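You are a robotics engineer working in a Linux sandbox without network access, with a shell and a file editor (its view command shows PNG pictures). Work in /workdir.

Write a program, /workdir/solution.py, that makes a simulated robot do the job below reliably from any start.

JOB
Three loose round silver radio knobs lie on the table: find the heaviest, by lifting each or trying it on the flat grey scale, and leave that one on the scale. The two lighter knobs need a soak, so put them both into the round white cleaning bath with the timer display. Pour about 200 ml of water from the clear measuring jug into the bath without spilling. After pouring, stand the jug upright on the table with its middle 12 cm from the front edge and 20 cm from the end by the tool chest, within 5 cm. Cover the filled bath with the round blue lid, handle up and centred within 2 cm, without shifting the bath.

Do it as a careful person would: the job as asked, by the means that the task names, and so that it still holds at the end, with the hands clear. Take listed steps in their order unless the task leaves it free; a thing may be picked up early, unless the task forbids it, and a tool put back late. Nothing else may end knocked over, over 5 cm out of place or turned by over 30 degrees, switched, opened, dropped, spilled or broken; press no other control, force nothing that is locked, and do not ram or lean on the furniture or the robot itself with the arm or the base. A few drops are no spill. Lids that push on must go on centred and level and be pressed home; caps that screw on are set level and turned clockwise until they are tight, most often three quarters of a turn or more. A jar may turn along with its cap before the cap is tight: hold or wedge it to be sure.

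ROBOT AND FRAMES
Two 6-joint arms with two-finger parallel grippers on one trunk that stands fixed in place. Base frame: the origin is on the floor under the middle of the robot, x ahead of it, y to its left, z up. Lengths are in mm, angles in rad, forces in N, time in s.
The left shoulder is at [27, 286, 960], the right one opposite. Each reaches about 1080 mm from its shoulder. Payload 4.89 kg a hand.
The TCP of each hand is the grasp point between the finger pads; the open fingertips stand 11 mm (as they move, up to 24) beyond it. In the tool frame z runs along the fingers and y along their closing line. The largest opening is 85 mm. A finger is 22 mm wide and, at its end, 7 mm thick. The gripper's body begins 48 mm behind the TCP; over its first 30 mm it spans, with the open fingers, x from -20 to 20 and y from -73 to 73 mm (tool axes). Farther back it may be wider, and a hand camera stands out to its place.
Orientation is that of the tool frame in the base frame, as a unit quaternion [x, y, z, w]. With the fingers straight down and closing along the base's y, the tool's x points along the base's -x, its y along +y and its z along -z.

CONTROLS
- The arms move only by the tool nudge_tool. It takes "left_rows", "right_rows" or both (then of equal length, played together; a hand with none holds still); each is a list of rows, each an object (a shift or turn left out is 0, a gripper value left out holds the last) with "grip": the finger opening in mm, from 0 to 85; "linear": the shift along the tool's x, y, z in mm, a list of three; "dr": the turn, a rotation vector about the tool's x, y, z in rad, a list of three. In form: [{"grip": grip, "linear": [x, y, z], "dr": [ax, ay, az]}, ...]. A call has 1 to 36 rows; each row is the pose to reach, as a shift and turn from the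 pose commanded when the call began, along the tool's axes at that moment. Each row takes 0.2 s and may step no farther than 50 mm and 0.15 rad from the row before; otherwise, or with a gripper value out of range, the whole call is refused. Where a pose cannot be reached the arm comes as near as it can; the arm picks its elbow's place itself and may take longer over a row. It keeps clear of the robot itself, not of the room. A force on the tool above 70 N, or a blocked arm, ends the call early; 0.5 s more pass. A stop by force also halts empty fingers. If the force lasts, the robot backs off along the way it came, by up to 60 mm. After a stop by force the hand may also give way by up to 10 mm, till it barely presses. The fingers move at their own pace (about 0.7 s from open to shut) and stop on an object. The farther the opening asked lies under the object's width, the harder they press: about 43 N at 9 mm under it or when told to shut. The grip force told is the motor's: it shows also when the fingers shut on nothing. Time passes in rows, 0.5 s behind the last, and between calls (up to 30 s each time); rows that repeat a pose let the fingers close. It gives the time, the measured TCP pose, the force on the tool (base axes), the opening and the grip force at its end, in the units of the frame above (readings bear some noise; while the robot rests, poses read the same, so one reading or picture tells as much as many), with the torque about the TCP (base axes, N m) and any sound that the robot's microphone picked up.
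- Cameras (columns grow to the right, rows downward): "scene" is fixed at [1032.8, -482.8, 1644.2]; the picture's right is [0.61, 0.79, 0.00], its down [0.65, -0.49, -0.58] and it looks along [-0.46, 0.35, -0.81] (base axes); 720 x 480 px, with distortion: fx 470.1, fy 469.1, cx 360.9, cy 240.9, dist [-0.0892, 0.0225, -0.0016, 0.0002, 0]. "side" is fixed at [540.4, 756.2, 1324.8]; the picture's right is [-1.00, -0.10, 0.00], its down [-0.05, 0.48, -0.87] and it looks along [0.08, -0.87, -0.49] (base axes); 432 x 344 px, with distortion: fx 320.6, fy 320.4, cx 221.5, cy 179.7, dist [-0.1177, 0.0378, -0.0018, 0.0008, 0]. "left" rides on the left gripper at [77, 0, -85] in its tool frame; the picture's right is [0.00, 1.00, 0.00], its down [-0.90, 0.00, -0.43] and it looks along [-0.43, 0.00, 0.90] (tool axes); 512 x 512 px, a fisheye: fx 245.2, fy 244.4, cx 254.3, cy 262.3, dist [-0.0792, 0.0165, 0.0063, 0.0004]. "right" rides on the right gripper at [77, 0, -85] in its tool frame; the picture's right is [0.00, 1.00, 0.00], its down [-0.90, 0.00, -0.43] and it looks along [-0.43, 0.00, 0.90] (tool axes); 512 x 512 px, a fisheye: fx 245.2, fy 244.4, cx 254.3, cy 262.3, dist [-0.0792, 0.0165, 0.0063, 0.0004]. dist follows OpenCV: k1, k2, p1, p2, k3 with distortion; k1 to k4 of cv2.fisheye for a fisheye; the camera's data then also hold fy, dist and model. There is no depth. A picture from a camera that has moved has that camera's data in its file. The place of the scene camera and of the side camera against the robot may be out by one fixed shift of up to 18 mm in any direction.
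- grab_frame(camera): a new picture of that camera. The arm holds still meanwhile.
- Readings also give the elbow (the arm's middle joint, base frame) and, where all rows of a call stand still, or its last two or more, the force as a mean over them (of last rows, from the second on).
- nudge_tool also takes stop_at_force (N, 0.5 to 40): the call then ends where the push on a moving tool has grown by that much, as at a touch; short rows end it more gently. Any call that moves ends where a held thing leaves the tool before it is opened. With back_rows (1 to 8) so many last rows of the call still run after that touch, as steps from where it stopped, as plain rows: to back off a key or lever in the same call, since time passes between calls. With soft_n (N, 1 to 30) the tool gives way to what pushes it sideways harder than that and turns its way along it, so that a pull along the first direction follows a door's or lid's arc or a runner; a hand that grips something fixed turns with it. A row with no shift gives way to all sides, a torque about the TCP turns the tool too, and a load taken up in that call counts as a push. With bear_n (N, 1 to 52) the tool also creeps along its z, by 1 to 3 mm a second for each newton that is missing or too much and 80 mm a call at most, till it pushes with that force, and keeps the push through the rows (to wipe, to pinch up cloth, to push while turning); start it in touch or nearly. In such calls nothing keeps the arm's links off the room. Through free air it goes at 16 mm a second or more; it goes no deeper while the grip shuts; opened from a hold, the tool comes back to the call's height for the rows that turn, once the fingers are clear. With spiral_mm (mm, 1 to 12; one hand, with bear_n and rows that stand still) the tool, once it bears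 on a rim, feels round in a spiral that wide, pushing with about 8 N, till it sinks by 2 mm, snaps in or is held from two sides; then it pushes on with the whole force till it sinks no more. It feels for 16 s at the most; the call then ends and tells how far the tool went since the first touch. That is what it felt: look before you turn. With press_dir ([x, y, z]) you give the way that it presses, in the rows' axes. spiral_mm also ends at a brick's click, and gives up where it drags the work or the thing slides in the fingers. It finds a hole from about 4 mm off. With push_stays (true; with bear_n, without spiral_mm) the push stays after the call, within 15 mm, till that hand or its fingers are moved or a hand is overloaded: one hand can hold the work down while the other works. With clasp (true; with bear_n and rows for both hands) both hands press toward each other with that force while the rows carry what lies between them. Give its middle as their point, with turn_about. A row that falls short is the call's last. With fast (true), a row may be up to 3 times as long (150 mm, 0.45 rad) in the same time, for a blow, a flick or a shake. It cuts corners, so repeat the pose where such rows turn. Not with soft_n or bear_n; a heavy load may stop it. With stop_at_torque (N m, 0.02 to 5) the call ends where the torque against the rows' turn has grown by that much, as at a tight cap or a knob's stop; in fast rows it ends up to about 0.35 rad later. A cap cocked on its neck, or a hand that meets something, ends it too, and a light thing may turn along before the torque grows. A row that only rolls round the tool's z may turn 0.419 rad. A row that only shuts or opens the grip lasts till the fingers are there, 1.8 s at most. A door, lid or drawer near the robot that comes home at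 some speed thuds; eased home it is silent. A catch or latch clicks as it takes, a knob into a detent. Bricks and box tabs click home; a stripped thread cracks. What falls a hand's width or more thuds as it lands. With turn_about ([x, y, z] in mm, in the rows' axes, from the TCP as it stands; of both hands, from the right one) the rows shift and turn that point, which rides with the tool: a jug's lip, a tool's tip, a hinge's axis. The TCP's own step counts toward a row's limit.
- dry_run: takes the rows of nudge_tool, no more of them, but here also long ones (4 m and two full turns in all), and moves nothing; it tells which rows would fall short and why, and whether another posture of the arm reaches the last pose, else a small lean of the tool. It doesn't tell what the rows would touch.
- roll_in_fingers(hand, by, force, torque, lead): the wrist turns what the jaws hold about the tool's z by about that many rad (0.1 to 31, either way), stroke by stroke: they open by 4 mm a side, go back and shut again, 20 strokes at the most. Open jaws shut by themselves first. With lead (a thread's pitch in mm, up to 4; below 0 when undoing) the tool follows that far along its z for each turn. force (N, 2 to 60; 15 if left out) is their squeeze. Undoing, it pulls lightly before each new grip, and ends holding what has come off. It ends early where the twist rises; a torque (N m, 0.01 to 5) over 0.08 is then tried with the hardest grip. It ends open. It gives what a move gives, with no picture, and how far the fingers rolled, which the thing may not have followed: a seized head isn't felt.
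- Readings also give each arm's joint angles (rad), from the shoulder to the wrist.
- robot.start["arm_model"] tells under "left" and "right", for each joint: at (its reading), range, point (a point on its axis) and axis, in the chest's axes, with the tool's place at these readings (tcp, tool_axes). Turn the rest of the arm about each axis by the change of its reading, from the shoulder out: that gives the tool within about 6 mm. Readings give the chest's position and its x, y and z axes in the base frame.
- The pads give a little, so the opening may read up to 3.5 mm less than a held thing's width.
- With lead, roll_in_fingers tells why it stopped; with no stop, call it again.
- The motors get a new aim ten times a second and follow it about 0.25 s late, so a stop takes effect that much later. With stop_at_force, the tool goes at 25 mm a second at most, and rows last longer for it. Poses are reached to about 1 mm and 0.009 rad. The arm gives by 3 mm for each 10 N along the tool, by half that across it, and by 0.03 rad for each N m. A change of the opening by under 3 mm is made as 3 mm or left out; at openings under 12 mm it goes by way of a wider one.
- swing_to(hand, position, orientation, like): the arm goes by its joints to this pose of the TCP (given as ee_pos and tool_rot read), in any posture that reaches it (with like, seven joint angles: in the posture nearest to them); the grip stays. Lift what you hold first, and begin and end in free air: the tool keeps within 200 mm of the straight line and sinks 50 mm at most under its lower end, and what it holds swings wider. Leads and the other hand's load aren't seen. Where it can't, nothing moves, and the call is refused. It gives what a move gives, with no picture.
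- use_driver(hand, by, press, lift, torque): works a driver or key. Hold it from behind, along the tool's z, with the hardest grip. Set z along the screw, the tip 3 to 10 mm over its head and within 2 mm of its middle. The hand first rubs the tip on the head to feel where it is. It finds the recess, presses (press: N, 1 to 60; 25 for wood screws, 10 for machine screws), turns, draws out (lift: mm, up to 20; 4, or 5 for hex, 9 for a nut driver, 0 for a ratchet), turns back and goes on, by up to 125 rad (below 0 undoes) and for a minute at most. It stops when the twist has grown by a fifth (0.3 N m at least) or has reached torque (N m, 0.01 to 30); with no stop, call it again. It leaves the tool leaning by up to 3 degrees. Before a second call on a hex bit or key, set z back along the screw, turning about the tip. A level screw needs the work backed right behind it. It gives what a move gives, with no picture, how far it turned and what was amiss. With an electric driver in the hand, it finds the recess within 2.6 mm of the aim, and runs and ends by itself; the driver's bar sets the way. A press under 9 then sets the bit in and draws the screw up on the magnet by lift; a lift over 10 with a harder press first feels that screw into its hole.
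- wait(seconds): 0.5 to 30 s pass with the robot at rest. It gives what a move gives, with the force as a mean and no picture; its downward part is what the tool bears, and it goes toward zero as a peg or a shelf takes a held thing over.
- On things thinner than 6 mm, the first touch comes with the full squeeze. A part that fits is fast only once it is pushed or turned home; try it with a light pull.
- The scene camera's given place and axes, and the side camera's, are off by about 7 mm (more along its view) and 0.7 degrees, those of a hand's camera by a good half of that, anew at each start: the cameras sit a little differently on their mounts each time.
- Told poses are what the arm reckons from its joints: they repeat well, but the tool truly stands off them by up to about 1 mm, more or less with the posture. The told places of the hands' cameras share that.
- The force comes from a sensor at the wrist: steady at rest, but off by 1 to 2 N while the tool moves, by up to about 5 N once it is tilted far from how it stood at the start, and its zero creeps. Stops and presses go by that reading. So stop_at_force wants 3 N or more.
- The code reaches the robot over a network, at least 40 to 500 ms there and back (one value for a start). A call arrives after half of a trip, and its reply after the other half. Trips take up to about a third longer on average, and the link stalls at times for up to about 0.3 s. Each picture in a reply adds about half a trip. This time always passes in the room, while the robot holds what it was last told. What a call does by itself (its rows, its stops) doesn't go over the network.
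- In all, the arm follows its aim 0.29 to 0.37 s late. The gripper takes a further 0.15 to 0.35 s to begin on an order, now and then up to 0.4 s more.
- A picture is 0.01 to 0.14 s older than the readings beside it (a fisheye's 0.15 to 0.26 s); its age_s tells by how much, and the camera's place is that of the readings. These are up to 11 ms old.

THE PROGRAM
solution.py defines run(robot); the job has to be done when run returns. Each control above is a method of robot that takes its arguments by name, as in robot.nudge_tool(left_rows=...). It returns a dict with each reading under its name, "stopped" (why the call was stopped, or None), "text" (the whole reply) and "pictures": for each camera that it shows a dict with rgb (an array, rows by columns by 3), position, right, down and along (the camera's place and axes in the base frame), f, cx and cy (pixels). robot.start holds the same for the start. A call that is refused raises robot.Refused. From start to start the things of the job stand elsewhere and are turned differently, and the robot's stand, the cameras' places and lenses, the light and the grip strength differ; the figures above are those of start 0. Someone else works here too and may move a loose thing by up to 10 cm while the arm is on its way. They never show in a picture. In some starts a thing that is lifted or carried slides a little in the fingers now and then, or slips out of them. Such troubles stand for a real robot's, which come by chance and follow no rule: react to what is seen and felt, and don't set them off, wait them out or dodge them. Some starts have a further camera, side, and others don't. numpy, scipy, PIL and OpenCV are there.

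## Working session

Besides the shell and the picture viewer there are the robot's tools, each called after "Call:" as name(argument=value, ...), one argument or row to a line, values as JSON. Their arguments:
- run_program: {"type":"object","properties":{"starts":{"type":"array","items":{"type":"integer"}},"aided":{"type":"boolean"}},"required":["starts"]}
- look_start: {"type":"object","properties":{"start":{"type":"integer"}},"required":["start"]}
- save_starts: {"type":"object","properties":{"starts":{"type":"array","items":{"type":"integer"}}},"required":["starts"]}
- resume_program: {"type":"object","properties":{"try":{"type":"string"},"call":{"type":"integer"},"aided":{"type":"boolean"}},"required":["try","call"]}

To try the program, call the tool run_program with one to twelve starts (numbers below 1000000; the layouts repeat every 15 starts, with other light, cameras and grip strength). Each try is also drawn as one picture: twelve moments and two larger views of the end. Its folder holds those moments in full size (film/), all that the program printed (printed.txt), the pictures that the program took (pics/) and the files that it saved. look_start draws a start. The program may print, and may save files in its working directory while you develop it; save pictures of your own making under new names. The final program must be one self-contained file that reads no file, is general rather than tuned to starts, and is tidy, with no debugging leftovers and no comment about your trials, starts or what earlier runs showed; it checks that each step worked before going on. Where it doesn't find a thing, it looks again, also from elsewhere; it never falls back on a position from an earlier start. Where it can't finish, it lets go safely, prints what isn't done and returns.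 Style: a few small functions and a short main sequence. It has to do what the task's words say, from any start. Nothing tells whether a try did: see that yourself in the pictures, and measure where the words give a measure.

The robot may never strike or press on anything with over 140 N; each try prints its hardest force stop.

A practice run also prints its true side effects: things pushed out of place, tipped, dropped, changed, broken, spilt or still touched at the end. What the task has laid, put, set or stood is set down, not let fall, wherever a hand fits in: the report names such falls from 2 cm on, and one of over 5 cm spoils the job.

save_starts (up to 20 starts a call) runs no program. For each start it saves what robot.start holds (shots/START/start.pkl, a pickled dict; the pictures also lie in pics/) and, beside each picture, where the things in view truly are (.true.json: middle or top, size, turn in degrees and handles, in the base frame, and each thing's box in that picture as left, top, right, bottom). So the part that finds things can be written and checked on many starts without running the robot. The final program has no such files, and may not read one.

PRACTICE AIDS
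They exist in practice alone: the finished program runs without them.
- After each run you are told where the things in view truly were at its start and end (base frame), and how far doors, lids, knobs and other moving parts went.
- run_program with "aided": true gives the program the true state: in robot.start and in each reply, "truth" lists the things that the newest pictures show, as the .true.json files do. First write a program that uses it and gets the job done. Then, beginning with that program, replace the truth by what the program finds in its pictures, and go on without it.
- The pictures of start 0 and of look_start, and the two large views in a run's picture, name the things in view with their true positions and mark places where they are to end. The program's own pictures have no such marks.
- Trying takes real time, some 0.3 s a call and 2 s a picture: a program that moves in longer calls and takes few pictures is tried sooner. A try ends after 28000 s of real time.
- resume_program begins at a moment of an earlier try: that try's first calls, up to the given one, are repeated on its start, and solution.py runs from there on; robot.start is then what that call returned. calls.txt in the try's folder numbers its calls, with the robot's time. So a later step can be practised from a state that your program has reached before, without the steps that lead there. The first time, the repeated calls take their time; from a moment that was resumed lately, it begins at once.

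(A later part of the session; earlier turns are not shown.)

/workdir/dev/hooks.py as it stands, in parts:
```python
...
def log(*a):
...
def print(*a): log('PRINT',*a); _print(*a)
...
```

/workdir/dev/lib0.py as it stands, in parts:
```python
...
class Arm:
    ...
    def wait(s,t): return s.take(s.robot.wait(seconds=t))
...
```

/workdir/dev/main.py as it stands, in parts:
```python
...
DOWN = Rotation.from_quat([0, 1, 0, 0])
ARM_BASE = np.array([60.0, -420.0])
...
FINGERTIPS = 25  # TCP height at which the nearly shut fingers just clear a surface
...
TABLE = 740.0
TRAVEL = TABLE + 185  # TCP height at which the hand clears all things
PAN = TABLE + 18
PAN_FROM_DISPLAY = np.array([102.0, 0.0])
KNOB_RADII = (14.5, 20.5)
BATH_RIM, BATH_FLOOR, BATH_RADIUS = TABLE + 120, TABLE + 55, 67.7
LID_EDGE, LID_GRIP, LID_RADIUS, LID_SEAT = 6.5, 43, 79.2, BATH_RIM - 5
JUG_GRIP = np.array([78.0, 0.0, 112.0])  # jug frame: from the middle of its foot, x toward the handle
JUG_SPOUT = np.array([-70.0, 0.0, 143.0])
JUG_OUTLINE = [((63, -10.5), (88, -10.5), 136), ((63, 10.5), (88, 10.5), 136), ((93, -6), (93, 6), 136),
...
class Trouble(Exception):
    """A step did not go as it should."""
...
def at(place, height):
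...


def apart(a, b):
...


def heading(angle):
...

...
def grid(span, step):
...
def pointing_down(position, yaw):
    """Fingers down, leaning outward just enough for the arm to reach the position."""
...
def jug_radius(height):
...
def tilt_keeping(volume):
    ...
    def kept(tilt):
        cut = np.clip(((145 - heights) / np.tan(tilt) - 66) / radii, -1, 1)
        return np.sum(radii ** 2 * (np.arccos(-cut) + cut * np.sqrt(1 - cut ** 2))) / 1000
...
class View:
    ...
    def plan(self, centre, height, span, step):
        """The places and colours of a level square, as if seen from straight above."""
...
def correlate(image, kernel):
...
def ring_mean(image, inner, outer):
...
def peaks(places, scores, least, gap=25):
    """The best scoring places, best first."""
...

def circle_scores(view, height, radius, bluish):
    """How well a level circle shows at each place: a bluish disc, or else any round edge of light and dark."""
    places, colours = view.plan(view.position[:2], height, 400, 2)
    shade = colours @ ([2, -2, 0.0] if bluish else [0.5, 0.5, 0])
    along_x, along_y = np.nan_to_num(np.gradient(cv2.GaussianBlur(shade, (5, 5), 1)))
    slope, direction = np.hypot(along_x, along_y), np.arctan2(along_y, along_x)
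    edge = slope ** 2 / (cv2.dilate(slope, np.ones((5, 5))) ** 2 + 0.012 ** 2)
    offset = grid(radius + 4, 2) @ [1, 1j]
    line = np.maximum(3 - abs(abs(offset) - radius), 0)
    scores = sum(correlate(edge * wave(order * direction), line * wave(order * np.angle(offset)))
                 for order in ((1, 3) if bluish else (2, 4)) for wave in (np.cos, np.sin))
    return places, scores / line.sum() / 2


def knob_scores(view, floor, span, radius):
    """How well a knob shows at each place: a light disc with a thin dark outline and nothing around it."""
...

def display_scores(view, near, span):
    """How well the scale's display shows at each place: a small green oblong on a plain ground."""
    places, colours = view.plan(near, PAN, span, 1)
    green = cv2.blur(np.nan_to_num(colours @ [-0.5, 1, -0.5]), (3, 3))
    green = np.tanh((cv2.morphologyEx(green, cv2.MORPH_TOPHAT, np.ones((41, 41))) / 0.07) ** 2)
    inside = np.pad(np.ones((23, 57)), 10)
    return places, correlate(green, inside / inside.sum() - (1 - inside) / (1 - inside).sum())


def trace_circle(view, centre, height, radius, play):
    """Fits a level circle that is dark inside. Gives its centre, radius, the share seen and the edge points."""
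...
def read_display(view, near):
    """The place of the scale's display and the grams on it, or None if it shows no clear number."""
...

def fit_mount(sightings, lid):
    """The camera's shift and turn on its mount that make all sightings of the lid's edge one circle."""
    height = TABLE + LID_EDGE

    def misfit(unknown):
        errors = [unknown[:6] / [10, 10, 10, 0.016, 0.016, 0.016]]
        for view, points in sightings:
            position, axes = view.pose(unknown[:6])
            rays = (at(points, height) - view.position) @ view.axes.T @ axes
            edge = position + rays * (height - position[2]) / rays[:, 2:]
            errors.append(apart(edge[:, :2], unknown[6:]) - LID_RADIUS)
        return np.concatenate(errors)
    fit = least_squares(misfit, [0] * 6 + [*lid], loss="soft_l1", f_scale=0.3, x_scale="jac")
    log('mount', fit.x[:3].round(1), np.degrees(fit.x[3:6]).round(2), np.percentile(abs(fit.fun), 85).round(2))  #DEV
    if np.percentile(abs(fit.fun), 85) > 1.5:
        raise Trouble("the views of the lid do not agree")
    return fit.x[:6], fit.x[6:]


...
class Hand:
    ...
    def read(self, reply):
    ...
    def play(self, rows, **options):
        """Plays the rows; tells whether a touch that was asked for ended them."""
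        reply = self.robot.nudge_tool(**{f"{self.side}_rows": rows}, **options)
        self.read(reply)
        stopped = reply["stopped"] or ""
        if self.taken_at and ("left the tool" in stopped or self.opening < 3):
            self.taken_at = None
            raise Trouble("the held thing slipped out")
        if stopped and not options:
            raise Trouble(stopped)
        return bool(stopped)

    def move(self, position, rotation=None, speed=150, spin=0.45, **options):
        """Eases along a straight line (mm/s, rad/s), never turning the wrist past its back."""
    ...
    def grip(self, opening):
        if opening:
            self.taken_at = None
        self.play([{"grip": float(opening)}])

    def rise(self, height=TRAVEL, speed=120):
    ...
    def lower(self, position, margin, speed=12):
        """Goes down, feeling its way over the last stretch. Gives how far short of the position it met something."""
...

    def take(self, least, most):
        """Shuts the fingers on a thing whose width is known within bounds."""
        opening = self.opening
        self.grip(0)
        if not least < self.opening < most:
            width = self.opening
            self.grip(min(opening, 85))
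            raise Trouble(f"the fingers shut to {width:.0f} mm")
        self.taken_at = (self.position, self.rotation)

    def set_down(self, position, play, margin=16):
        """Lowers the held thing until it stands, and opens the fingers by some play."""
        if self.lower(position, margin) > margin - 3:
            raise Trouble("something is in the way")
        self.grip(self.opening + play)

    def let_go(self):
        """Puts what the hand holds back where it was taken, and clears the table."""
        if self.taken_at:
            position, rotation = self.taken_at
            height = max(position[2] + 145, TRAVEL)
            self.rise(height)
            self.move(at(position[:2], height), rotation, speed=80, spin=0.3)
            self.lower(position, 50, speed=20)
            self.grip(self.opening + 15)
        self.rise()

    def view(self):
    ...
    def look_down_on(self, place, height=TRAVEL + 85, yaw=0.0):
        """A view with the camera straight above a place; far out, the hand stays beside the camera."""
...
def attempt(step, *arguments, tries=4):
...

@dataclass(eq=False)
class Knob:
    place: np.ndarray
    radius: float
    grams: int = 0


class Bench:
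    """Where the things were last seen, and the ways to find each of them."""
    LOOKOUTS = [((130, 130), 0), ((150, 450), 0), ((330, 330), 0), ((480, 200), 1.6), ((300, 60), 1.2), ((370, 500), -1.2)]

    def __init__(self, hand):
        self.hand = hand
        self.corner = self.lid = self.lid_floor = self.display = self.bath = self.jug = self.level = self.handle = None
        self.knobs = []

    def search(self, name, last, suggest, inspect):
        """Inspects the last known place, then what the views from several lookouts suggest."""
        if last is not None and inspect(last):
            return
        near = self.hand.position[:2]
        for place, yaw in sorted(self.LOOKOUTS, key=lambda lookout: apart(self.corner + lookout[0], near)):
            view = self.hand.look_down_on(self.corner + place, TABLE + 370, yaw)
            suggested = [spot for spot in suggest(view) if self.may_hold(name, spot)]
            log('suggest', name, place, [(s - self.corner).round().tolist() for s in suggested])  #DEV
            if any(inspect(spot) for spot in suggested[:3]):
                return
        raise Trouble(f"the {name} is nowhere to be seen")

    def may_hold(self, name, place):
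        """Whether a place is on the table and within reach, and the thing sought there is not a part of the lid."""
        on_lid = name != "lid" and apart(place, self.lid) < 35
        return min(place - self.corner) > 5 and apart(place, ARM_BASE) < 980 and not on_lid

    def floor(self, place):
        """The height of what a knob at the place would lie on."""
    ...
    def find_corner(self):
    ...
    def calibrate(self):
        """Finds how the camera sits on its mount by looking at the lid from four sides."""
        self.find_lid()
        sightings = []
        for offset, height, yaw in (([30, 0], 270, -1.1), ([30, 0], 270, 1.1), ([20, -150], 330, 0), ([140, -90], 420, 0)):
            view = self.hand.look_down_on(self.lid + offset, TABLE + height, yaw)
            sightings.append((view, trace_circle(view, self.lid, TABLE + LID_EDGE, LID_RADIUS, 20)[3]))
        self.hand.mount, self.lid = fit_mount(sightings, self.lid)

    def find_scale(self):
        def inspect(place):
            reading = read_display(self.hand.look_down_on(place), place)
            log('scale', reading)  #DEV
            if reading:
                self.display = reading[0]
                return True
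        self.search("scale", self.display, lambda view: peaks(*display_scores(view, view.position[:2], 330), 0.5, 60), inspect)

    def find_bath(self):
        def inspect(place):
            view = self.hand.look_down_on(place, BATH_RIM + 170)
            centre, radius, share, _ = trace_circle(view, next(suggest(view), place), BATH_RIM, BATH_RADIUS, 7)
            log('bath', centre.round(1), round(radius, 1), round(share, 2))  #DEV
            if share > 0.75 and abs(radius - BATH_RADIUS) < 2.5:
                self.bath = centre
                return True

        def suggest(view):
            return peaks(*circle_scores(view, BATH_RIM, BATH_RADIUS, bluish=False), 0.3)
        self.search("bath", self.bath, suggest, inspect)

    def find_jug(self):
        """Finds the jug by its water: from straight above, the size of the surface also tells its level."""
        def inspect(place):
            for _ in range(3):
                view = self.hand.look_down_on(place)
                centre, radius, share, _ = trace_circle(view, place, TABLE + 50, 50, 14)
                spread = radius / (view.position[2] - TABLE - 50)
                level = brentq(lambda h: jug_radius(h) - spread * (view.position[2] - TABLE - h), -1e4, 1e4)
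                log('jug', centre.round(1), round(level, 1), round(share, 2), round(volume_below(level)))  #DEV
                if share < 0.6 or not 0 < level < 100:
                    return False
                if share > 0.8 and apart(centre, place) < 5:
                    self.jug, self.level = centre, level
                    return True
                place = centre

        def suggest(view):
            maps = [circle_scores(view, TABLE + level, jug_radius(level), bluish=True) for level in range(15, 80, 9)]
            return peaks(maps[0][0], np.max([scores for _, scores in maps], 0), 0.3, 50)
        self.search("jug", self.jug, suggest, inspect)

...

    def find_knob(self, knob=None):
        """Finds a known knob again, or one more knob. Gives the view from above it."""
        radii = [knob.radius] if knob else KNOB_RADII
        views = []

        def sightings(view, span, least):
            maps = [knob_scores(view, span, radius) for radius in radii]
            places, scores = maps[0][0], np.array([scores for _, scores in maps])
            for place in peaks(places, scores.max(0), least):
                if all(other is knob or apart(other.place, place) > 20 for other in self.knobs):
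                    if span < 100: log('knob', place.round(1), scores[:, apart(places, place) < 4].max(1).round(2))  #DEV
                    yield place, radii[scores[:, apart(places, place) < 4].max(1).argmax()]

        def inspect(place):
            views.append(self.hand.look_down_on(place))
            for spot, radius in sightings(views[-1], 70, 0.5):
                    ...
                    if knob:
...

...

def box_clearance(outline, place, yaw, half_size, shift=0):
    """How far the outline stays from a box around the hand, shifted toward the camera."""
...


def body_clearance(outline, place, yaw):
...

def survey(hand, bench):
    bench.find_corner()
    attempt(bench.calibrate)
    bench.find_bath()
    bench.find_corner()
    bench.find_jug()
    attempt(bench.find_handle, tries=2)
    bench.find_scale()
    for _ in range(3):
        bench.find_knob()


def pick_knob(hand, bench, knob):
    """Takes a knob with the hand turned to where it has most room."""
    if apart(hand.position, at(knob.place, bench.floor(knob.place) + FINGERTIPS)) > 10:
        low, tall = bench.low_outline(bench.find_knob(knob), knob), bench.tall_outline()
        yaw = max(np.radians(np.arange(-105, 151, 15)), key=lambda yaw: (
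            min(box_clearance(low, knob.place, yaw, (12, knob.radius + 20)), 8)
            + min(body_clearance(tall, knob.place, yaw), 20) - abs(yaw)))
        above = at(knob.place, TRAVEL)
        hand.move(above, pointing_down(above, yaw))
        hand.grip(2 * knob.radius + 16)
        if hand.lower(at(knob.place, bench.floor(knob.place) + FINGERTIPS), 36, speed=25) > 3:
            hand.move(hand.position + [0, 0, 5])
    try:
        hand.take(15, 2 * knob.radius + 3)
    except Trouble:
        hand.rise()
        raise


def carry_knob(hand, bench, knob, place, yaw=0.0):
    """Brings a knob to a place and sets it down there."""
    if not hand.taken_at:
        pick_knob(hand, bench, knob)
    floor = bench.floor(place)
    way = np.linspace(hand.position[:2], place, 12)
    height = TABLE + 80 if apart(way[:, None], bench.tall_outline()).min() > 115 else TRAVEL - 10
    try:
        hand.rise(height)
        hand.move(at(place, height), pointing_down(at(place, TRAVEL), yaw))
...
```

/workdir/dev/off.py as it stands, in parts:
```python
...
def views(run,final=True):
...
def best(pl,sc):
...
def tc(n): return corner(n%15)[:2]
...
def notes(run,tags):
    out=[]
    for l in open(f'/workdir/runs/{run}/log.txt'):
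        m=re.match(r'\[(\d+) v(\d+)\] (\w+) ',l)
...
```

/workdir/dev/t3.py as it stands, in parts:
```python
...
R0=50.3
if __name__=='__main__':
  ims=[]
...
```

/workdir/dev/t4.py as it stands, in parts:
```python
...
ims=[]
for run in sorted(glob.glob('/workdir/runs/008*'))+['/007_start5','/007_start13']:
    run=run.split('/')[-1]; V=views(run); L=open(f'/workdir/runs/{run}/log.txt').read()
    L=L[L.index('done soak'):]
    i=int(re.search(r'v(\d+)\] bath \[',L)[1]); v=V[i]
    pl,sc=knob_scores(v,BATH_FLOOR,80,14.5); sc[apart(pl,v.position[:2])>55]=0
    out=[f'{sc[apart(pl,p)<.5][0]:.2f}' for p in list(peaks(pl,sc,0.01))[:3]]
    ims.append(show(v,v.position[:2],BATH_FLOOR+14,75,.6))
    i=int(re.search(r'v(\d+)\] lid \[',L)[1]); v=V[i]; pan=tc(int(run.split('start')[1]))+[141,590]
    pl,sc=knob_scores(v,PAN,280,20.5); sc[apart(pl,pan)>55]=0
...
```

View /workdir/dev/m.png

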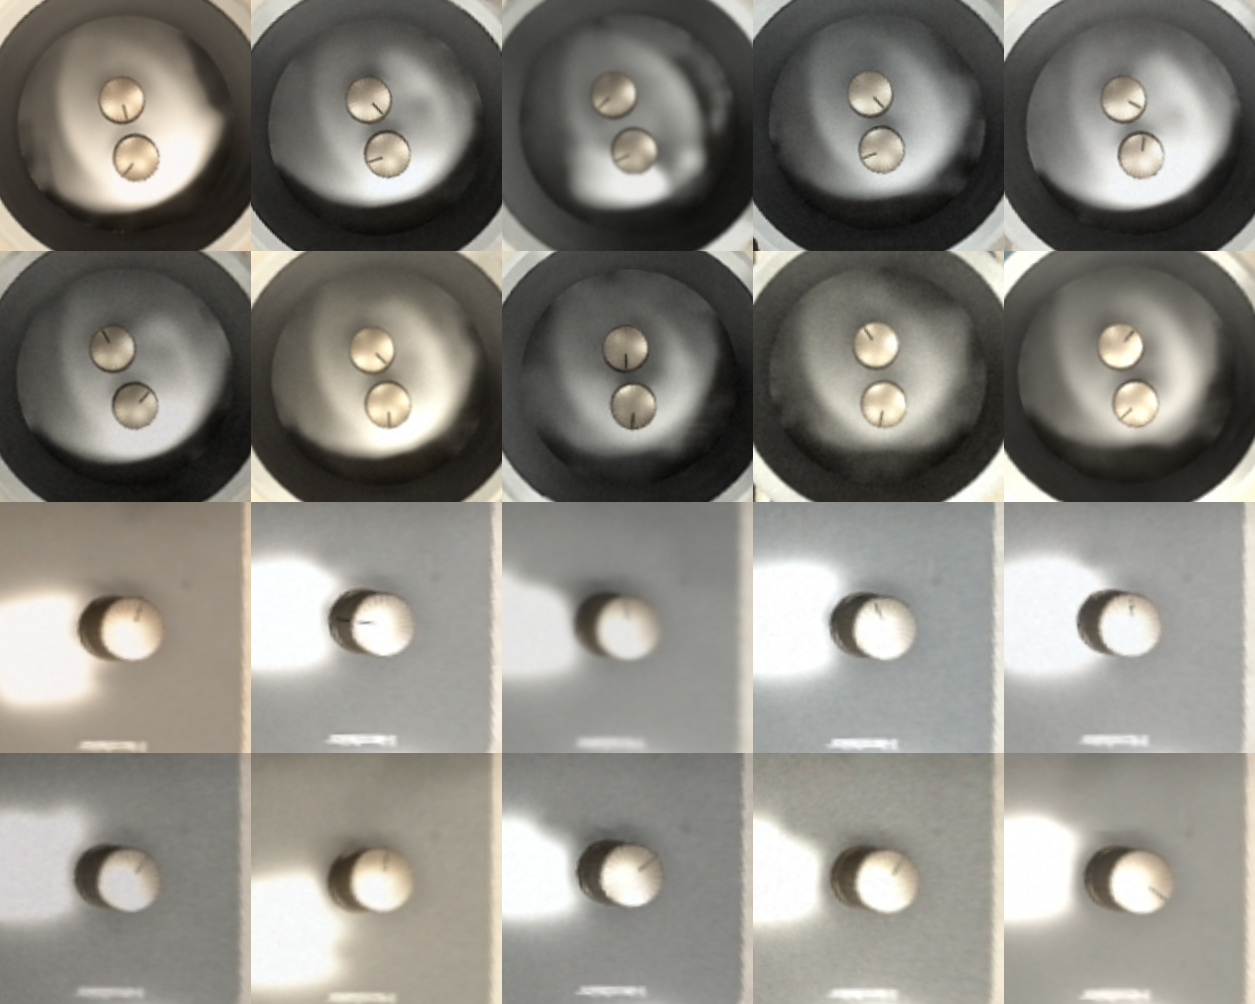

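```bash
cd /workdir/dev && cat > t5.py <<'E'
from off import *
def round_edges(shade, radius, orders):
    along_x, along_y = np.nan_to_num(np.gradient(cv2.GaussianBlur(shade, (5, 5), 1)))
    slope, direction = np.hypot(along_x, along_y), np.arctan2(along_y, along_x)
    edge = slope ** 2 / (cv2.dilate(slope, np.ones((5, 5))) ** 2 + 0.012 ** 2)
    offset = grid(radius + 2, 1) @ [1, 1j]
    line = np.maximum(1.5 - abs(abs(offset) - radius), 0)
    return sum(correlate(edge * wave(order * direction), line * wave(order * np.angle(offset)))
                 for order in orders for wave in (np.cos, np.sin)) / line.sum() / len(orders)
def k2(view,floor,span,radius,dr=2.5,eps=0.03):
    places, colours = view.plan(view.position[:2], floor + 14, span, 1)
    along_x, along_y = np.nan_to_num(np.gradient(cv2.GaussianBlur(-colours.mean(-1), (5, 5), 1)))
    slope, direction = np.hypot(along_x, along_y), np.arctan2(along_y, along_x)
    edge=slope**2/(slope**2+eps**2)
    radius-=dr
    offset = grid(radius + 2, 1) @ [1, 1j]
    line = np.maximum(1.5 - abs(abs(offset) - radius), 0)
    return places, sum(correlate(edge * wave(order * direction), line * wave(order * np.angle(offset)))
                 for order in (1,3) for wave in (np.cos, np.sin)) / line.sum() / 2
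if __name__=='__main__':
  for run in sorted(glob.glob('/workdir/runs/008*'))+['/007_start5','/007_start13']:
    run=run.split('/')[-1]; V=views(run); L=L0=open(f'/workdir/runs/{run}/log.txt').read()
    L=L[L.index('done soak'):]
    i=int(re.search(r'v(\d+)\] bath \[',L)[1]); v=V[i]
    line=run
    for dr in (2,3):
        pl,sc=k2(v,BATH_FLOOR,80,14.5,dr); sc[apart(pl,v.position[:2])>55]=0
        line+=' | '+' '.join([f'{sc[apart(pl,p)<.5][0]:.2f}' for p in list(peaks(pl,sc,0.01))[:3]])
        i=int(re.search(r'v(\d+)\] lid \[',L)[1]); w=V[i]; pan=tc(int(run.split('start')[1]))+[141,590]
        pl,sc=k2(w,PAN,280,20.5,dr); sc[apart(pl,pan)>55]=0
        line+=f' pan {sc.max():.2f} tab'
        for m in list(re.finditer(r'v(\d+)\] knob \[([^\]]*)\]',L0))[:3]:
            w=V[int(m[1])]; c=np.array(m[2].split(),float)
            line+=' '+'/'.join(f'{sc[apart(pl,c)<10].max():.2f}' for pl,sc in [k2(w,TABLE,70,r,dr) for r in KNOB_RADII])
    print(line)
E
python3 t5.py
```

```text
008_start1 | 0.63 0.29 0.28 pan 0.81 tab 0.49/0.05 0.49/0.10 0.41/0.44 | 0.61 0.51 0.29 pan 0.82 tab 0.50/0.05 0.49/0.09 0.39/0.57
008_start10 | 0.72 0.36 0.33 pan 0.84 tab 0.53/0.10 0.36/0.07 0.48/0.52 | 0.59 0.58 0.35 pan 0.86 tab 0.56/0.10 0.43/0.12 0.50/0.69
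008_start12 | 0.49 0.40 0.37 pan 0.79 tab 0.52/0.08 0.40/0.05 0.39/0.39 | 0.46 0.45 0.42 pan 0.80 tab 0.50/0.07 0.42/0.05 0.44/0.50
008_start14 | 0.82 0.47 0.34 pan 0.87 tab 0.56/0.09 0.51/0.06 0.41/0.46 | 0.65 0.65 0.32 pan 0.86 tab 0.54/0.08 0.48/0.06 0.45/0.60
008_start15 | 0.62 0.31 0.31 pan 0.85 tab 0.42/0.07 0.48/0.03 0.40/0.42 | 0.61 0.56 0.32 pan 0.86 tab 0.51/0.10 0.44/0.01 0.41/0.59
008_start17 | 0.65 0.33 0.31 pan 0.82 tab 0.40/0.12 0.45/0.04 0.53/0.61 | 0.60 0.48 0.31 pan 0.83 tab 0.48/0.13 0.44/0.04 0.53/0.68
008_start4 | 0.71 0.38 0.33 pan 0.76 tab 0.47/0.06 0.31/0.11 0.43/0.46 | 0.57 0.54 0.31 pan 0.75 tab 0.44/0.06 0.37/0.14 0.42/0.61
008_start6 | 0.83 0.35 0.35 pan 0.80 tab 0.49/0.06 0.42/0.03 0.41/0.54 | 0.67 0.54 0.34 pan 0.81 tab 0.50/0.08 0.45/0.04 0.42/0.65
007_start5 | 0.87 0.56 0.32 pan 0.84 tab 0.50/0.07 0.49/0.07 0.40/0.42 | 0.70 0.63 0.31 pan 0.83 tab 0.47/0.05 0.55/0.07 0.37/0.54
007_start13 | 0.82 0.63 0.31 pan 0.80 tab 0.46/0.01 0.33/0.06 0.45/0.43 | 0.67 0.65 0.29 pan 0.78 tab 0.49/0.01 0.44/0.08 0.45/0.59
```

```bash
cd /workdir/dev && cat > t6.py <<'E'
from t5 import *
import collections
for run in sorted(glob.glob('/workdir/runs/008*')):
    run=run.split('/')[-1]; V=views(run); L=open(f'/workdir/runs/{run}/log.txt').read(); n=int(run.split('start')[1])
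    last=int(re.search(r'v(\d+)\] done survey',L)[1])
    K=[np.array(m[2].split(),float) for m in list(re.finditer(r'v(\d+)\] knob \[([^\]]*)\]',L))[:3]]
    lids=[np.array(m[2].split(),float) for m in re.finditer(r'v(\d+)\] lid \[([^\]]*)\]',L)]
    idx=sorted({int(m[1]) for m in re.finditer(r'v(\d+)\] (suggest|knob|scale)',L) if 6<int(m[1])<=last})
    T=collections.defaultdict(list); F=collections.defaultdict(list)
    for i in idx:
        v=V[i]
        a=np.array([knob_scores(v,TABLE,250,r)[1] for r in KNOB_RADII]); b=np.array([k2(v,TABLE,250,r,3)[1] for r in KNOB_RADII]); pl=v.position[:2]+grid(250,1)
        ok=(pl-tc(n)).min(-1)>5; ok&=apart(pl,ARM_BASE)<980
        for p in K+lids: ok&=apart(pl,p)>35
        for name,s in (('a',a.max(0)),('ab',((a+b)/2).max(0))):
            c,f=best(pl,np.where(ok,s,0)); F[name].append((round(float(f),2),tuple((c-tc(n)).round().astype(int).tolist())))
            T[name]+=[s[apart(pl,p)<10].max() for p in K if apart(p,v.position[:2])<110 and not np.isnan(v.plan(p,754,30,5)[1]).any()]
    print(run,*[f'| {k} Tmin {min(T[k]):.2f} F {sorted(F[k])[-2:]}' for k in T])
E
time python3 t6.py
```

```text
008_start1 | a Tmin 0.74 F [(0.43, (387, 423)), (0.44, (42, 591))] | ab Tmin 0.63 F [(0.37, (40, 592)), (0.37, (42, 591))]
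008_start10 | a Tmin 0.76 F [(0.44, (382, 426)), (0.44, (382, 427))] | ab Tmin 0.62 F [(0.35, (38, 592)), (0.35, (40, 591))]
008_start12 | a Tmin 0.66 F [(0.45, (43, 588)), (0.45, (75, 259))] | ab Tmin 0.57 F [(0.34, (40, 590)), (0.39, (41, 589))]
008_start14 | a Tmin 0.69 F [(0.49, (71, 6)), (0.51, (72, 5))] | ab Tmin 0.62 F [(0.36, (72, 5)), (0.36, (527, 96))]
008_start15 | a Tmin 0.69 F [(0.44, (42, 589)), (0.44, (535, 122))] | ab Tmin 0.61 F [(0.37, (39, 591)), (0.4, (536, 122))]
008_start17 | a Tmin 0.65 F [(0.46, (68, 236)), (0.46, (432, 362))] | ab Tmin 0.59 F [(0.35, (39, 590)), (0.36, (68, 616))]
008_start4 | a Tmin 0.65 F [(0.46, (389, 429)), (0.49, (391, 369))] | ab Tmin 0.58 F [(0.35, (40, 592)), (0.37, (70, 617))]
008_start6 | a Tmin 0.68 F [(0.49, (70, 6)), (0.49, (385, 422))] | ab Tmin 0.62 F [(0.35, (37, 591)), (0.36, (38, 592))]
real	0m54.573s
user	0m53.576s
sys	0m2.022s
```

```bash
cd /workdir; grep -h -E "suggest (scale|bath|jug|lid)" runs/008_start{17,1,15}/log.txt | cut -d' ' -f4- | tr -d ' ' | sed 's/\.0//g' | tr '\n' ' '; cd dev; cat > t7.py <<'E'
from t5 import *
print()
for run in sorted(glob.glob('/workdir/runs/008*')):
    run=run.split('/')[-1]; V=views(run); L=open(f'/workdir/runs/{run}/log.txt').read(); n=int(run.split('start')[1])
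    i=notes(run,['near'])[0][1]; v=V[i]
    c,s=best(*circle_scores(v,BATH_RIM,BATH_RADIUS,False)); c2,r,sh,_=trace_circle(v,c,BATH_RIM,BATH_RADIUS,7)
    line=f'{run} bath {fmt(c-tb(n),s)} {fmt(c2-tb(n),sh)} r{r:.1f} | calib'
    V0=views(run,False); lid=np.array(re.search(r'\] lid \[([^\]]*)\]',L)[1].split(),float)
    for i in range(3,7): line+=f' {trace_circle(V0[i],lid,TABLE+LID_EDGE,LID_RADIUS,20)[2]:.2f}'
    line+=' | disp'
    for m in re.finditer(r'v(\d+)\] suggest scale',L):
        v=V[int(m[1])]; pl,sc=display_scores(v,v.position[:2],330); d=apart(pl,tc(n)+[41,590]); ok=((pl-tc(n)).min(-1)>5)&(apart(pl,ARM_BASE)<980)
        line+=f' {sc[d<15].max(initial=0):.2f}/{sc[(d>60)&ok].max():.2f}'
    print(line)
# pour model
D=[(60.55,7.0,267),(63.52,5.0,211),(66.15,6.0,169),(66.43,10.5,132+6),(62.98,3.8,226),(61.86,4.2,246),(61.24,4.0,265),(61.78,8.2,217),(65.77,10.8,134)]
def kept(t,rho,H=145):
    h=np.arange(3.5,145); r=jug_radius(h); cut=np.clip(((H-h)/np.tan(np.radians(t))-rho)/r,-1,1)
    return np.sum(r**2*(np.arccos(-cut)+cut*np.sqrt(1-cut**2)))/1000
for a in (.3,.38,.45):
  for b in (-.3,-.6):
    f=least_squares(lambda p:[kept(t+a*x+b,p[0])-v for t,x,v in D],[63.]); print(a,b,f.x,f.fun.round())
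E
python3 t7.py
```

```text
lid(130,130)[[114,383]] bath(330,330)[] bath(480,200)[[545,213]] jug(130,130)[[113,115]] scale(130,130)[[449,240]] scale(300,60)[[454,261],[388,360]] scale(330,330)[[454,249]] scale(480,200)[[384,410]] scale(150,450)[[40,587]] lid(130,130)[[133,404]] bath(330,330)[] bath(480,200)[[578,181]] jug(130,130)[[55,139],[459,177]] scale(130,130)[] scale(300,60)[[387,362]] scale(330,330)[[477,190]] scale(150,450)[[38,587],[426,420]] lid(130,130)[[110,397]] bath(330,330)[] bath(480,200)[[519,216]] jug(130,130)[[98,103]] scale(130,130)[] scale(300,60)[[387,361]] scale(330,330)[] scale(480,200)[[390,364]] scale(150,450)[[39,587],[428,419]] 
008_start1 bath (1.3,0.1) 0.41 (1.4,0.8) 0.71 r68.1 | calib 0.97 0.92 0.98 0.89 | disp 0.00/0.36 0.00/0.55 0.00/0.58 0.71/0.52
008_start10 bath (-1.9,0.9) 0.49 (-1.5,0.6) 0.75 r67.8 | calib 0.99 0.97 1.00 0.88 | disp 0.00/0.35 0.00/0.58 0.00/0.48 0.71/0.52
008_start12 bath (1.3,-3.2) 0.45 (0.4,-2.1) 0.75 r67.6 | calib 0.85 0.84 0.97 0.82 | disp 0.00/0.38 0.00/0.58 0.00/0.46 0.66/0.53
008_start14 bath (0.2,-0.2) 0.45 (0.9,-0.4) 0.76 r68.0 | calib 0.99 0.97 0.94 0.88 | disp 0.00/0.34 0.00/0.55 0.00/0.45 0.68/0.51
008_start15 bath (1.0,-0.7) 0.37 (-0.0,-1.2) 0.60 r68.0 | calib 0.97 0.93 0.98 0.88 | disp 0.00/0.38 0.00/0.55 0.00/0.45 0.00/0.57 0.68/0.50
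008_start17 bath (0.7,-1.9) 0.40 (-0.1,-1.4) 0.69 r68.1 | calib 0.95 0.86 0.93 0.84 | disp 0.00/0.52 0.00/0.55 0.00/0.64 0.00/0.60 0.68/0.50
008_start4 bath (1.7,0.1) 0.46 (1.1,0.3) 0.74 r67.9 | calib 0.94 0.93 1.00 0.83 | disp 0.00/0.38 0.00/0.59 0.00/0.44 0.00/0.60 0.68/0.50
008_start6 bath (-1.1,-0.0) 0.50 (-1.4,-0.1) 0.82 r68.1 | calib 0.98 0.92 0.99 0.88 | disp 0.00/0.37 0.00/0.59 0.00/0.45 0.72/0.50
0.3 -0.3 [64.42] [-9.  1. -9. -5.  3.  3. -3. 10.  8.]
0.3 -0.6 [64.99] [-9.  1. -9. -5.  3.  3. -2. 10.  8.]
0.38 -0.3 [63.47] [-10.   3.  -9. -10.   7.   6.   1.   7.   3.]
0.38 -0.6 [64.03] [-10.   3.  -9. -10.   7.   6.   1.   7.   3.]
0.45 -0.3 [62.65] [-11.   5.  -8. -14.  10.   9.   4.   4.  -2.]
0.45 -0.6 [63.21] [-11.   5.  -8. -14.  10.   9.   4.   4.  -2.]
```

```bash
cd /workdir/dev && cp main.py main_008.py && python3 - <<'E'
p='main.py'; s=open(p).read()
def rep(a,b,cnt=1):
    global s
    assert s.count(a)>=1,a
    s=s.replace(a,b,cnt)
def between(a,b,new):
    global s
    i=s.index(a); j=s.index(b,i) if b else len(s)
    s=s[:i]+new+s[j:]
rep("np.tan(tilt) - 66)","np.tan(tilt) - 64)")
between("def circle_scores(","def display_scores(",'''def round_edges(shade, radius, orders):
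    """How well the edges around each pixel form a circle: odd orders want it darker inside, even ones don't care."""
    along_x, along_y = np.nan_to_num(np.gradient(cv2.GaussianBlur(shade, (5, 5), 1)))
    slope, direction = np.hypot(along_x, along_y), np.arctan2(along_y, along_x)
    edge = slope ** 2 / (cv2.dilate(slope, np.ones((5, 5))) ** 2 + 0.012 ** 2)
    offset = grid(radius + 2, 1) @ [1, 1j]
    line = np.maximum(1.5 - abs(abs(offset) - radius), 0)
    return sum(correlate(edge * wave(order * direction), line * wave(order * np.angle(offset)))
               for order in orders for wave in (np.cos, np.sin)) / line.sum() / len(orders)


def circle_scores(view, height, radius, bluish):
    """How well a level circle shows at each place: a bluish disc, or else any round edge of light and dark."""
    places, colours = view.plan(view.position[:2], height, 400, 2)
    tone, orders = ([2, -2, 0.0], (1, 3)) if bluish else ([0.5, 0.5, 0], (2, 4))
    return places, round_edges(colours @ tone, radius / 2, orders)


def knob_scores(view, floor, span, radius):
    """How well a knob shows at each place: a light disc with a thin dark outline and nothing around it."""
    places, colours = view.plan(view.position[:2], floor + 14, span, 1)
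    grey = cv2.GaussianBlur(np.nan_to_num(colours.mean(-1)), (5, 5), 0.7)
    dips = cv2.morphologyEx(grey, cv2.MORPH_BLACKHAT, cv2.getStructuringElement(cv2.MORPH_ELLIPSE, (9, 9)))
    outline = np.tanh((dips / 0.055) ** 2)
    dark = grey < np.percentile(grey, 80) - 0.8
    return places, (ring_mean(outline, radius - 3, radius) + round_edges(-colours.mean(-1), radius - 3, (1, 3))
                    - ring_mean(dark, 0, radius - 3) / 2 - ring_mean(outline + (grey < 1) / 2, radius + 5, radius + 12)) / 2


''')
open(p,'w').write(s)
E
cat > t6.py <<'E'
from off import *
import collections
for run in sorted(glob.glob('/workdir/runs/008*')):
    run=run.split('/')[-1]; V=views(run); L=open(f'/workdir/runs/{run}/log.txt').read(); n=int(run.split('start')[1])
    last=int(re.search(r'v(\d+)\] done survey',L)[1])
    K=[np.array(m[2].split(),float) for m in list(re.finditer(r'v(\d+)\] knob \[([^\]]*)\]',L))[:3]]
    lids=[np.array(m[2].split(),float) for m in re.finditer(r'v(\d+)\] lid \[([^\]]*)\]',L)]
    idx=sorted({int(m[1]) for m in re.finditer(r'v(\d+)\] (suggest|knob|scale)',L) if 6<int(m[1])<=last})
    T=[];F=[];C=[]
    for i in idx:
        v=V[i]
        a=np.array([knob_scores(v,TABLE,250,r)[1] for r in KNOB_RADII]); pl=v.position[:2]+grid(250,1)
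        ok=(pl-tc(n)).min(-1)>5; ok&=apart(pl,ARM_BASE)<980
        for p in K+lids: ok&=apart(pl,p)>35
        s=a.max(0)
        c,f=best(pl,np.where(ok,s,0)); F.append((round(float(f),2),tuple((c-tc(n)).round().astype(int).tolist())))
        T+=[s[apart(pl,p)<10].max() for p in K if apart(p,v.position[:2])<110 and not np.isnan(v.plan(p,754,30,5)[1]).any()]
        C+=[a[:,apart(pl,p)<4].max(1).round(2) for p in K if apart(p,v.position[:2])<8]
    L=L[L.index('done soak'):]
    v=V[int(re.search(r'v(\d+)\] bath \[',L)[1])]
    pl,sc=knob_scores(v,BATH_FLOOR,120,14.5); sc[apart(pl,v.position[:2])>55]=0
    print(run,f'Tmin {min(T):.2f} F {sorted(F)[-1]}',*C,'bath',*[f'{sc[apart(pl,p)<.5][0]:.2f}' for p in list(peaks(pl,sc,0.01))[:3]])
E
python3 t6.py
```

```text
008_start1 Tmin 0.56 F (0.32, (40, 592)) [0.56 0.02] [0.59 0.05] [-0.05  0.59] bath 0.57 0.55 0.14
008_start10 Tmin 0.55 F (0.34, (464, 340)) [0.62 0.02] [0.56 0.05] [0.05 0.62] bath 0.61 0.44 0.20
008_start12 Tmin 0.53 F (0.36, (41, 589)) [0.56 0.07] [ 0.57 -0.01] [-0.04  0.57] bath 0.49 0.48 0.17
008_start14 Tmin 0.53 F (0.35, (72, 5)) [0.59 0.02] [0.55 0.05] [-0.03  0.58] bath 0.63 0.41 0.15
008_start15 Tmin 0.54 F (0.35, (543, 125)) [0.59 0.02] [0.55 0.06] [0.  0.6] bath 0.64 0.49 0.16
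008_start17 Tmin 0.50 F (0.33, (466, 339)) [ 0.59 -0.  ] [0.56 0.08] [0.   0.56] bath 0.55 0.53 0.18
008_start4 Tmin 0.54 F (0.33, (70, 617)) [0.57 0.03] [0.55 0.01] [-0.04  0.6 ] bath 0.61 0.42 0.15
008_start6 Tmin 0.55 F (0.32, (71, 6)) [0.58 0.01] [ 0.56 -0.01] [-0.05  0.61] bath 0.53 0.43 0.14
```

```bash
cd /workdir/dev && cat > ed.py <<'E'
p='/workdir/dev/main.py'; s=open(p).read()
def rep(a,b,cnt=1):
    global s
    assert s.count(a)>=1,a
    s=s.replace(a,b,cnt)
def between(a,b,new):
    global s
    i=s.index(a); j=s.index(b,i) if b else len(s)
    s=s[:i]+new+s[j:]
def save(): open(p,'w').write(s)
E
python3 - <<'E'
from ed import *
rep('''def fit_mount(''','''def jug_droop(view, position, jug):
    """How far the held jug has tipped forward in the fingers, from where the outline of its foot shows."""
    camera = jug.inv().apply(view.position - position) + JUG_GRIP
    ways = heading(np.arctan2(camera[1], camera[0]) + np.radians(np.arange(-64, 64, 2)))
    radii = np.arange(24, 80, 0.25)
    grey = view.colours(position + (at(ways[:, None] * radii[:, None], 0) - JUG_GRIP) @ jug.as_matrix().T).mean(-1)
    edges = np.tanh(abs(np.nan_to_num(np.gradient(cv2.GaussianBlur(grey, (7, 3), 1.5), axis=1))) / 0.008)
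    outermost = edges - 0.7 * np.roll(cv2.blur(edges, (9, 1)), -12, axis=1)
    shifts = grid(9, 0.25).reshape(-1, 2) + [9, 0]
    along = shifts @ ways.T
    outline = along + np.sqrt(JUG_FOOT ** 2 - apart(shifts, 0)[:, None] ** 2 + along ** 2)
    scores = outermost[np.arange(len(ways)), np.searchsorted(radii, outline)].mean(1)
    log('droop', shifts[scores.argmax()], scores.max().round(2))  #DEV
    return np.clip((shifts[scores.argmax(), 0] - 1) / 160, 0.012, 0.09)


def fit_mount(''')
rep('''JUG_SPOUT = ''','''JUG_FOOT = 50.3
JUG_SPOUT = ''')
rep('''        reply = self.robot.nudge_tool(**{f"{self.side}_rows": rows}, **options)
''','''        try:
            reply = self.robot.nudge_tool(**{f"{self.side}_rows": rows}, **options)
        except self.robot.Refused as refusal:
            raise Trouble(refusal) from refusal
''')
between("    def take(","    def let_go(",'''    def take(self, least, most):
        """Shuts the fingers on a thing whose width is known within bounds."""
        opening = self.opening
        self.grip(0)
        width = self.opening
        if not least < width < most:
            self.grip(opening)
            raise Trouble(f"the fingers shut to {width:.0f} mm")
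        self.taken_at = (self.position, self.rotation)

    def set_down(self, position, margin, slack, play):
        """Lowers the held thing and opens by some play, unless it meets something sooner than the slack allows."""
        if self.lower(position, margin) > slack:
            return False
        self.grip(self.opening + play)
        return True

''')
rep('''self.play([{"grip": float(opening)}])''','''self.play([{"grip": float(min(opening, 85))}])''')
between("@dataclass","class Bench",'''@dataclass(eq=False)
class Knob:
    place: np.ndarray = None
    radius: float = None
    view: View = None
    grams: int = None


''')
between("    def search(","    def may_hold",'''    def search(self, name, last, suggest, inspect):
        """Inspects the last known place and the one under the hand, then what several lookouts suggest."""
        near = self.hand.position[:2]
        if last is not None and (inspect(last) or apart(near, last) > 100 and inspect(near)):
            return
        for place, yaw in sorted(self.LOOKOUTS, key=lambda lookout: apart(self.corner + lookout[0], near)):
            view = self.hand.look_down_on(self.corner + place, TABLE + 370, yaw)
            suggested = [spot for spot in suggest(view) if self.may_hold(name, spot)]
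            log('suggest', name, place, [(s - self.corner).round().tolist() for s in suggested])  #DEV
            if any(inspect(spot) for spot in suggested[:3]):
                return
        raise Trouble(f"the {name} is nowhere to be seen")

''')
between("        sightings = []\n        for offset, height","    def find_scale",'''        sightings = []
        for offset, height, yaw in (([20, -150], 330, 0), ([140, -90], 420, 0), ([30, 0], 270, -1.1), ([30, 0], 270, 1.1)):
            view = self.hand.look_down_on(self.lid + offset, TABLE + height, yaw)
            _, _, share, points = trace_circle(view, self.lid, TABLE + LID_EDGE, LID_RADIUS, 20)
            if share < 0.5:
                raise Trouble("the lid is not where it was")
            sightings.append((view, points))
        self.hand.mount, self.lid = fit_mount(sightings, self.lid)

''')
between("    def find_bath(","    def find_jug",'''    def sight_bath(self, view, near, least):
        """Takes the bath's place from a view, if that shows enough of its rim."""
        for place in peaks(*circle_scores(view, BATH_RIM, BATH_RADIUS, bluish=False), 0.3):
            centre, radius, share, _ = trace_circle(view, place, BATH_RIM, BATH_RADIUS, 7)
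            log('bath', centre.round(1), round(radius, 1), round(share, 2))  #DEV
            if share > least and abs(radius - BATH_RADIUS) < 2.5 and apart(centre, near) < 120:
                self.bath = centre
                return True

    def find_bath(self):
        def inspect(place):
            return self.sight_bath(self.hand.look_down_on(place, BATH_RIM + 170), place, 0.75)
        self.search("bath", self.bath, lambda view: peaks(*circle_scores(view, BATH_RIM, BATH_RADIUS, bluish=False), 0.3), inspect)

''')
between("    def find_knob(","def box_clearance",'''    def knob_sightings(self, knob, view, floor, span, least):
        """The places and radii of what could be this knob, best first."""
        radii = [knob.radius] if knob.radius else KNOB_RADII
        maps = [knob_scores(view, floor, span, radius) for radius in radii]
        places, scores = maps[0][0], np.array([scores for _, scores in maps])
        if knob.radius:
            scores += 0.12 * (apart(places, knob.place) < 10)
        for place in peaks(places, scores.max(0), least):
            if self.may_hold("knob", place) and all(other is knob or apart(other.place, place) > 20 for other in self.knobs):
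                if span < 200: log('knob', place.round(1), floor, scores[:, apart(places, place) < 4].max(1).round(2))  #DEV
                yield place, radii[scores[:, apart(places, place) < 4].max(1).argmax()]

    def inspect_knob(self, knob, place):
        for _ in range(3):
            view = self.hand.look_down_on(place, self.floor(place) + 270)
            spot, radius = next(self.knob_sightings(knob, view, self.floor(place), 130, 0.42), (None, None))
            if spot is None:
                return False
            if apart(spot, place) < 20:
                knob.place, knob.radius, knob.view = spot, radius, view
                return True
            place = spot

    def find_knob(self, knob):
        def suggest(view):
            return [place for place, _ in self.knob_sightings(knob, view, TABLE, 300, 0.33 if knob.radius else 0.39)]
        self.search("knob", knob.place, suggest, lambda place: self.inspect_knob(knob, place))

    def find_knobs(self):
        while len(self.knobs) < 3:
            knob = Knob()
            self.find_knob(knob)
            self.knobs.append(knob)
        self.knobs = [knob for knob in self.knobs[::-1] if self.inspect_knob(knob, knob.place)]
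        if len(self.knobs) < 3:
            raise Trouble("a knob is not where it was")

    def tall_outline(self):
        """Places around the jug and the bath."""
        ways = heading(np.radians(np.arange(0, 360, 10)))
        return np.vstack([self.jug + 70 * ways, self.jug + 90 * heading(self.handle) + 14 * ways, self.bath + 82 * ways])

    def low_outline(self, knob):
        """Places near a knob where other things lie."""
        places, colours = knob.view.plan(knob.place, self.floor(knob.place) + 10, 90, 2)
        red = colours[..., 0]
        taken = (red < np.nanpercentile(red, 60) - 0.5) & (apart(places, knob.place) > knob.radius + 6)
        for other in self.knobs:
            taken |= (other is not knob) & (apart(places, other.place) < other.radius)
        return places[taken]


''')
between("def survey(",None,'''def survey(hand, bench):
    bench.find_corner()
    attempt(bench.calibrate)
    bench.find_scale()
    bench.find_bath()
    bench.find_corner()
    attempt(bench.find_jug_and_handle)
    attempt(bench.find_knobs)


def pick_knob(hand, bench, knob):
    """Takes a knob that has just been seen, with the hand turned to where it has most room."""
    low, tall = bench.low_outline(knob), bench.tall_outline()
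    yaw = max(np.radians(np.arange(-105, 151, 15)), key=lambda yaw: (
        min(box_clearance(low, knob.place, yaw, (12, knob.radius + 20)), 8)
        + min(body_clearance(tall, knob.place, yaw), 20) - abs(yaw)))
    above = at(knob.place, TRAVEL)
    hand.move(above, pointing_down(above, yaw))
    hand.grip(2 * knob.radius + 16)
    margin = 36 if body_clearance(tall, knob.place, yaw) > 15 else 120
    if hand.lower(at(knob.place, bench.floor(knob.place) + FINGERTIPS), margin, speed=25) > 3:
        hand.move(hand.position + [0, 0, 5])
    hand.take(15, 2 * knob.radius + 3)


def lay_knob(hand, bench, knob, spots, yaw):
    """Sets the held knob down on the first of the spots that is free."""
    for spot in spots:
        way = np.linspace(hand.position[:2], spot, 12)
        height = TABLE + 80 if apart(way[:, None], bench.tall_outline()).min() > 115 else TRAVEL - 10
        hand.rise(height)
        hand.move(at(spot, height), pointing_down(at(spot, TRAVEL), yaw))
        margin, play = (70, 8) if bench.floor(spot) == BATH_FLOOR else (24, 16)
        if hand.set_down(at(spot, bench.floor(spot) + FINGERTIPS), margin, 12, play):
            knob.place = spot
            return
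    hand.let_go()
    raise Trouble("there is no room for the knob")


def weigh_knob(hand, bench, knob):
    """Lays a knob on the scale and reads its weight. Gives the place and the turn at which it was taken."""
    bench.find_knob(knob)
    pick_knob(hand, bench, knob)
    home = knob.place, (hand.rotation * DOWN).as_rotvec()[2]
    lay_knob(hand, bench, knob, [bench.display + PAN_FROM_DISPLAY], 0)
    readings = []
    for _ in range(5):
        hand.robot.wait(seconds=0.5)
        readings.append((read_display(hand.view(), bench.display) or (None, 0))[1])
        if readings[-1] and readings[-1] in readings[:-1]:
            knob.grams = readings[-1]
            print(f"The {2 * knob.radius:.0f} mm knob weighs {knob.grams} g")
            return home
    bench.find_scale()
    raise Trouble("the scale shows no steady weight")
''')
save()
E
```

```text
(no output)
```

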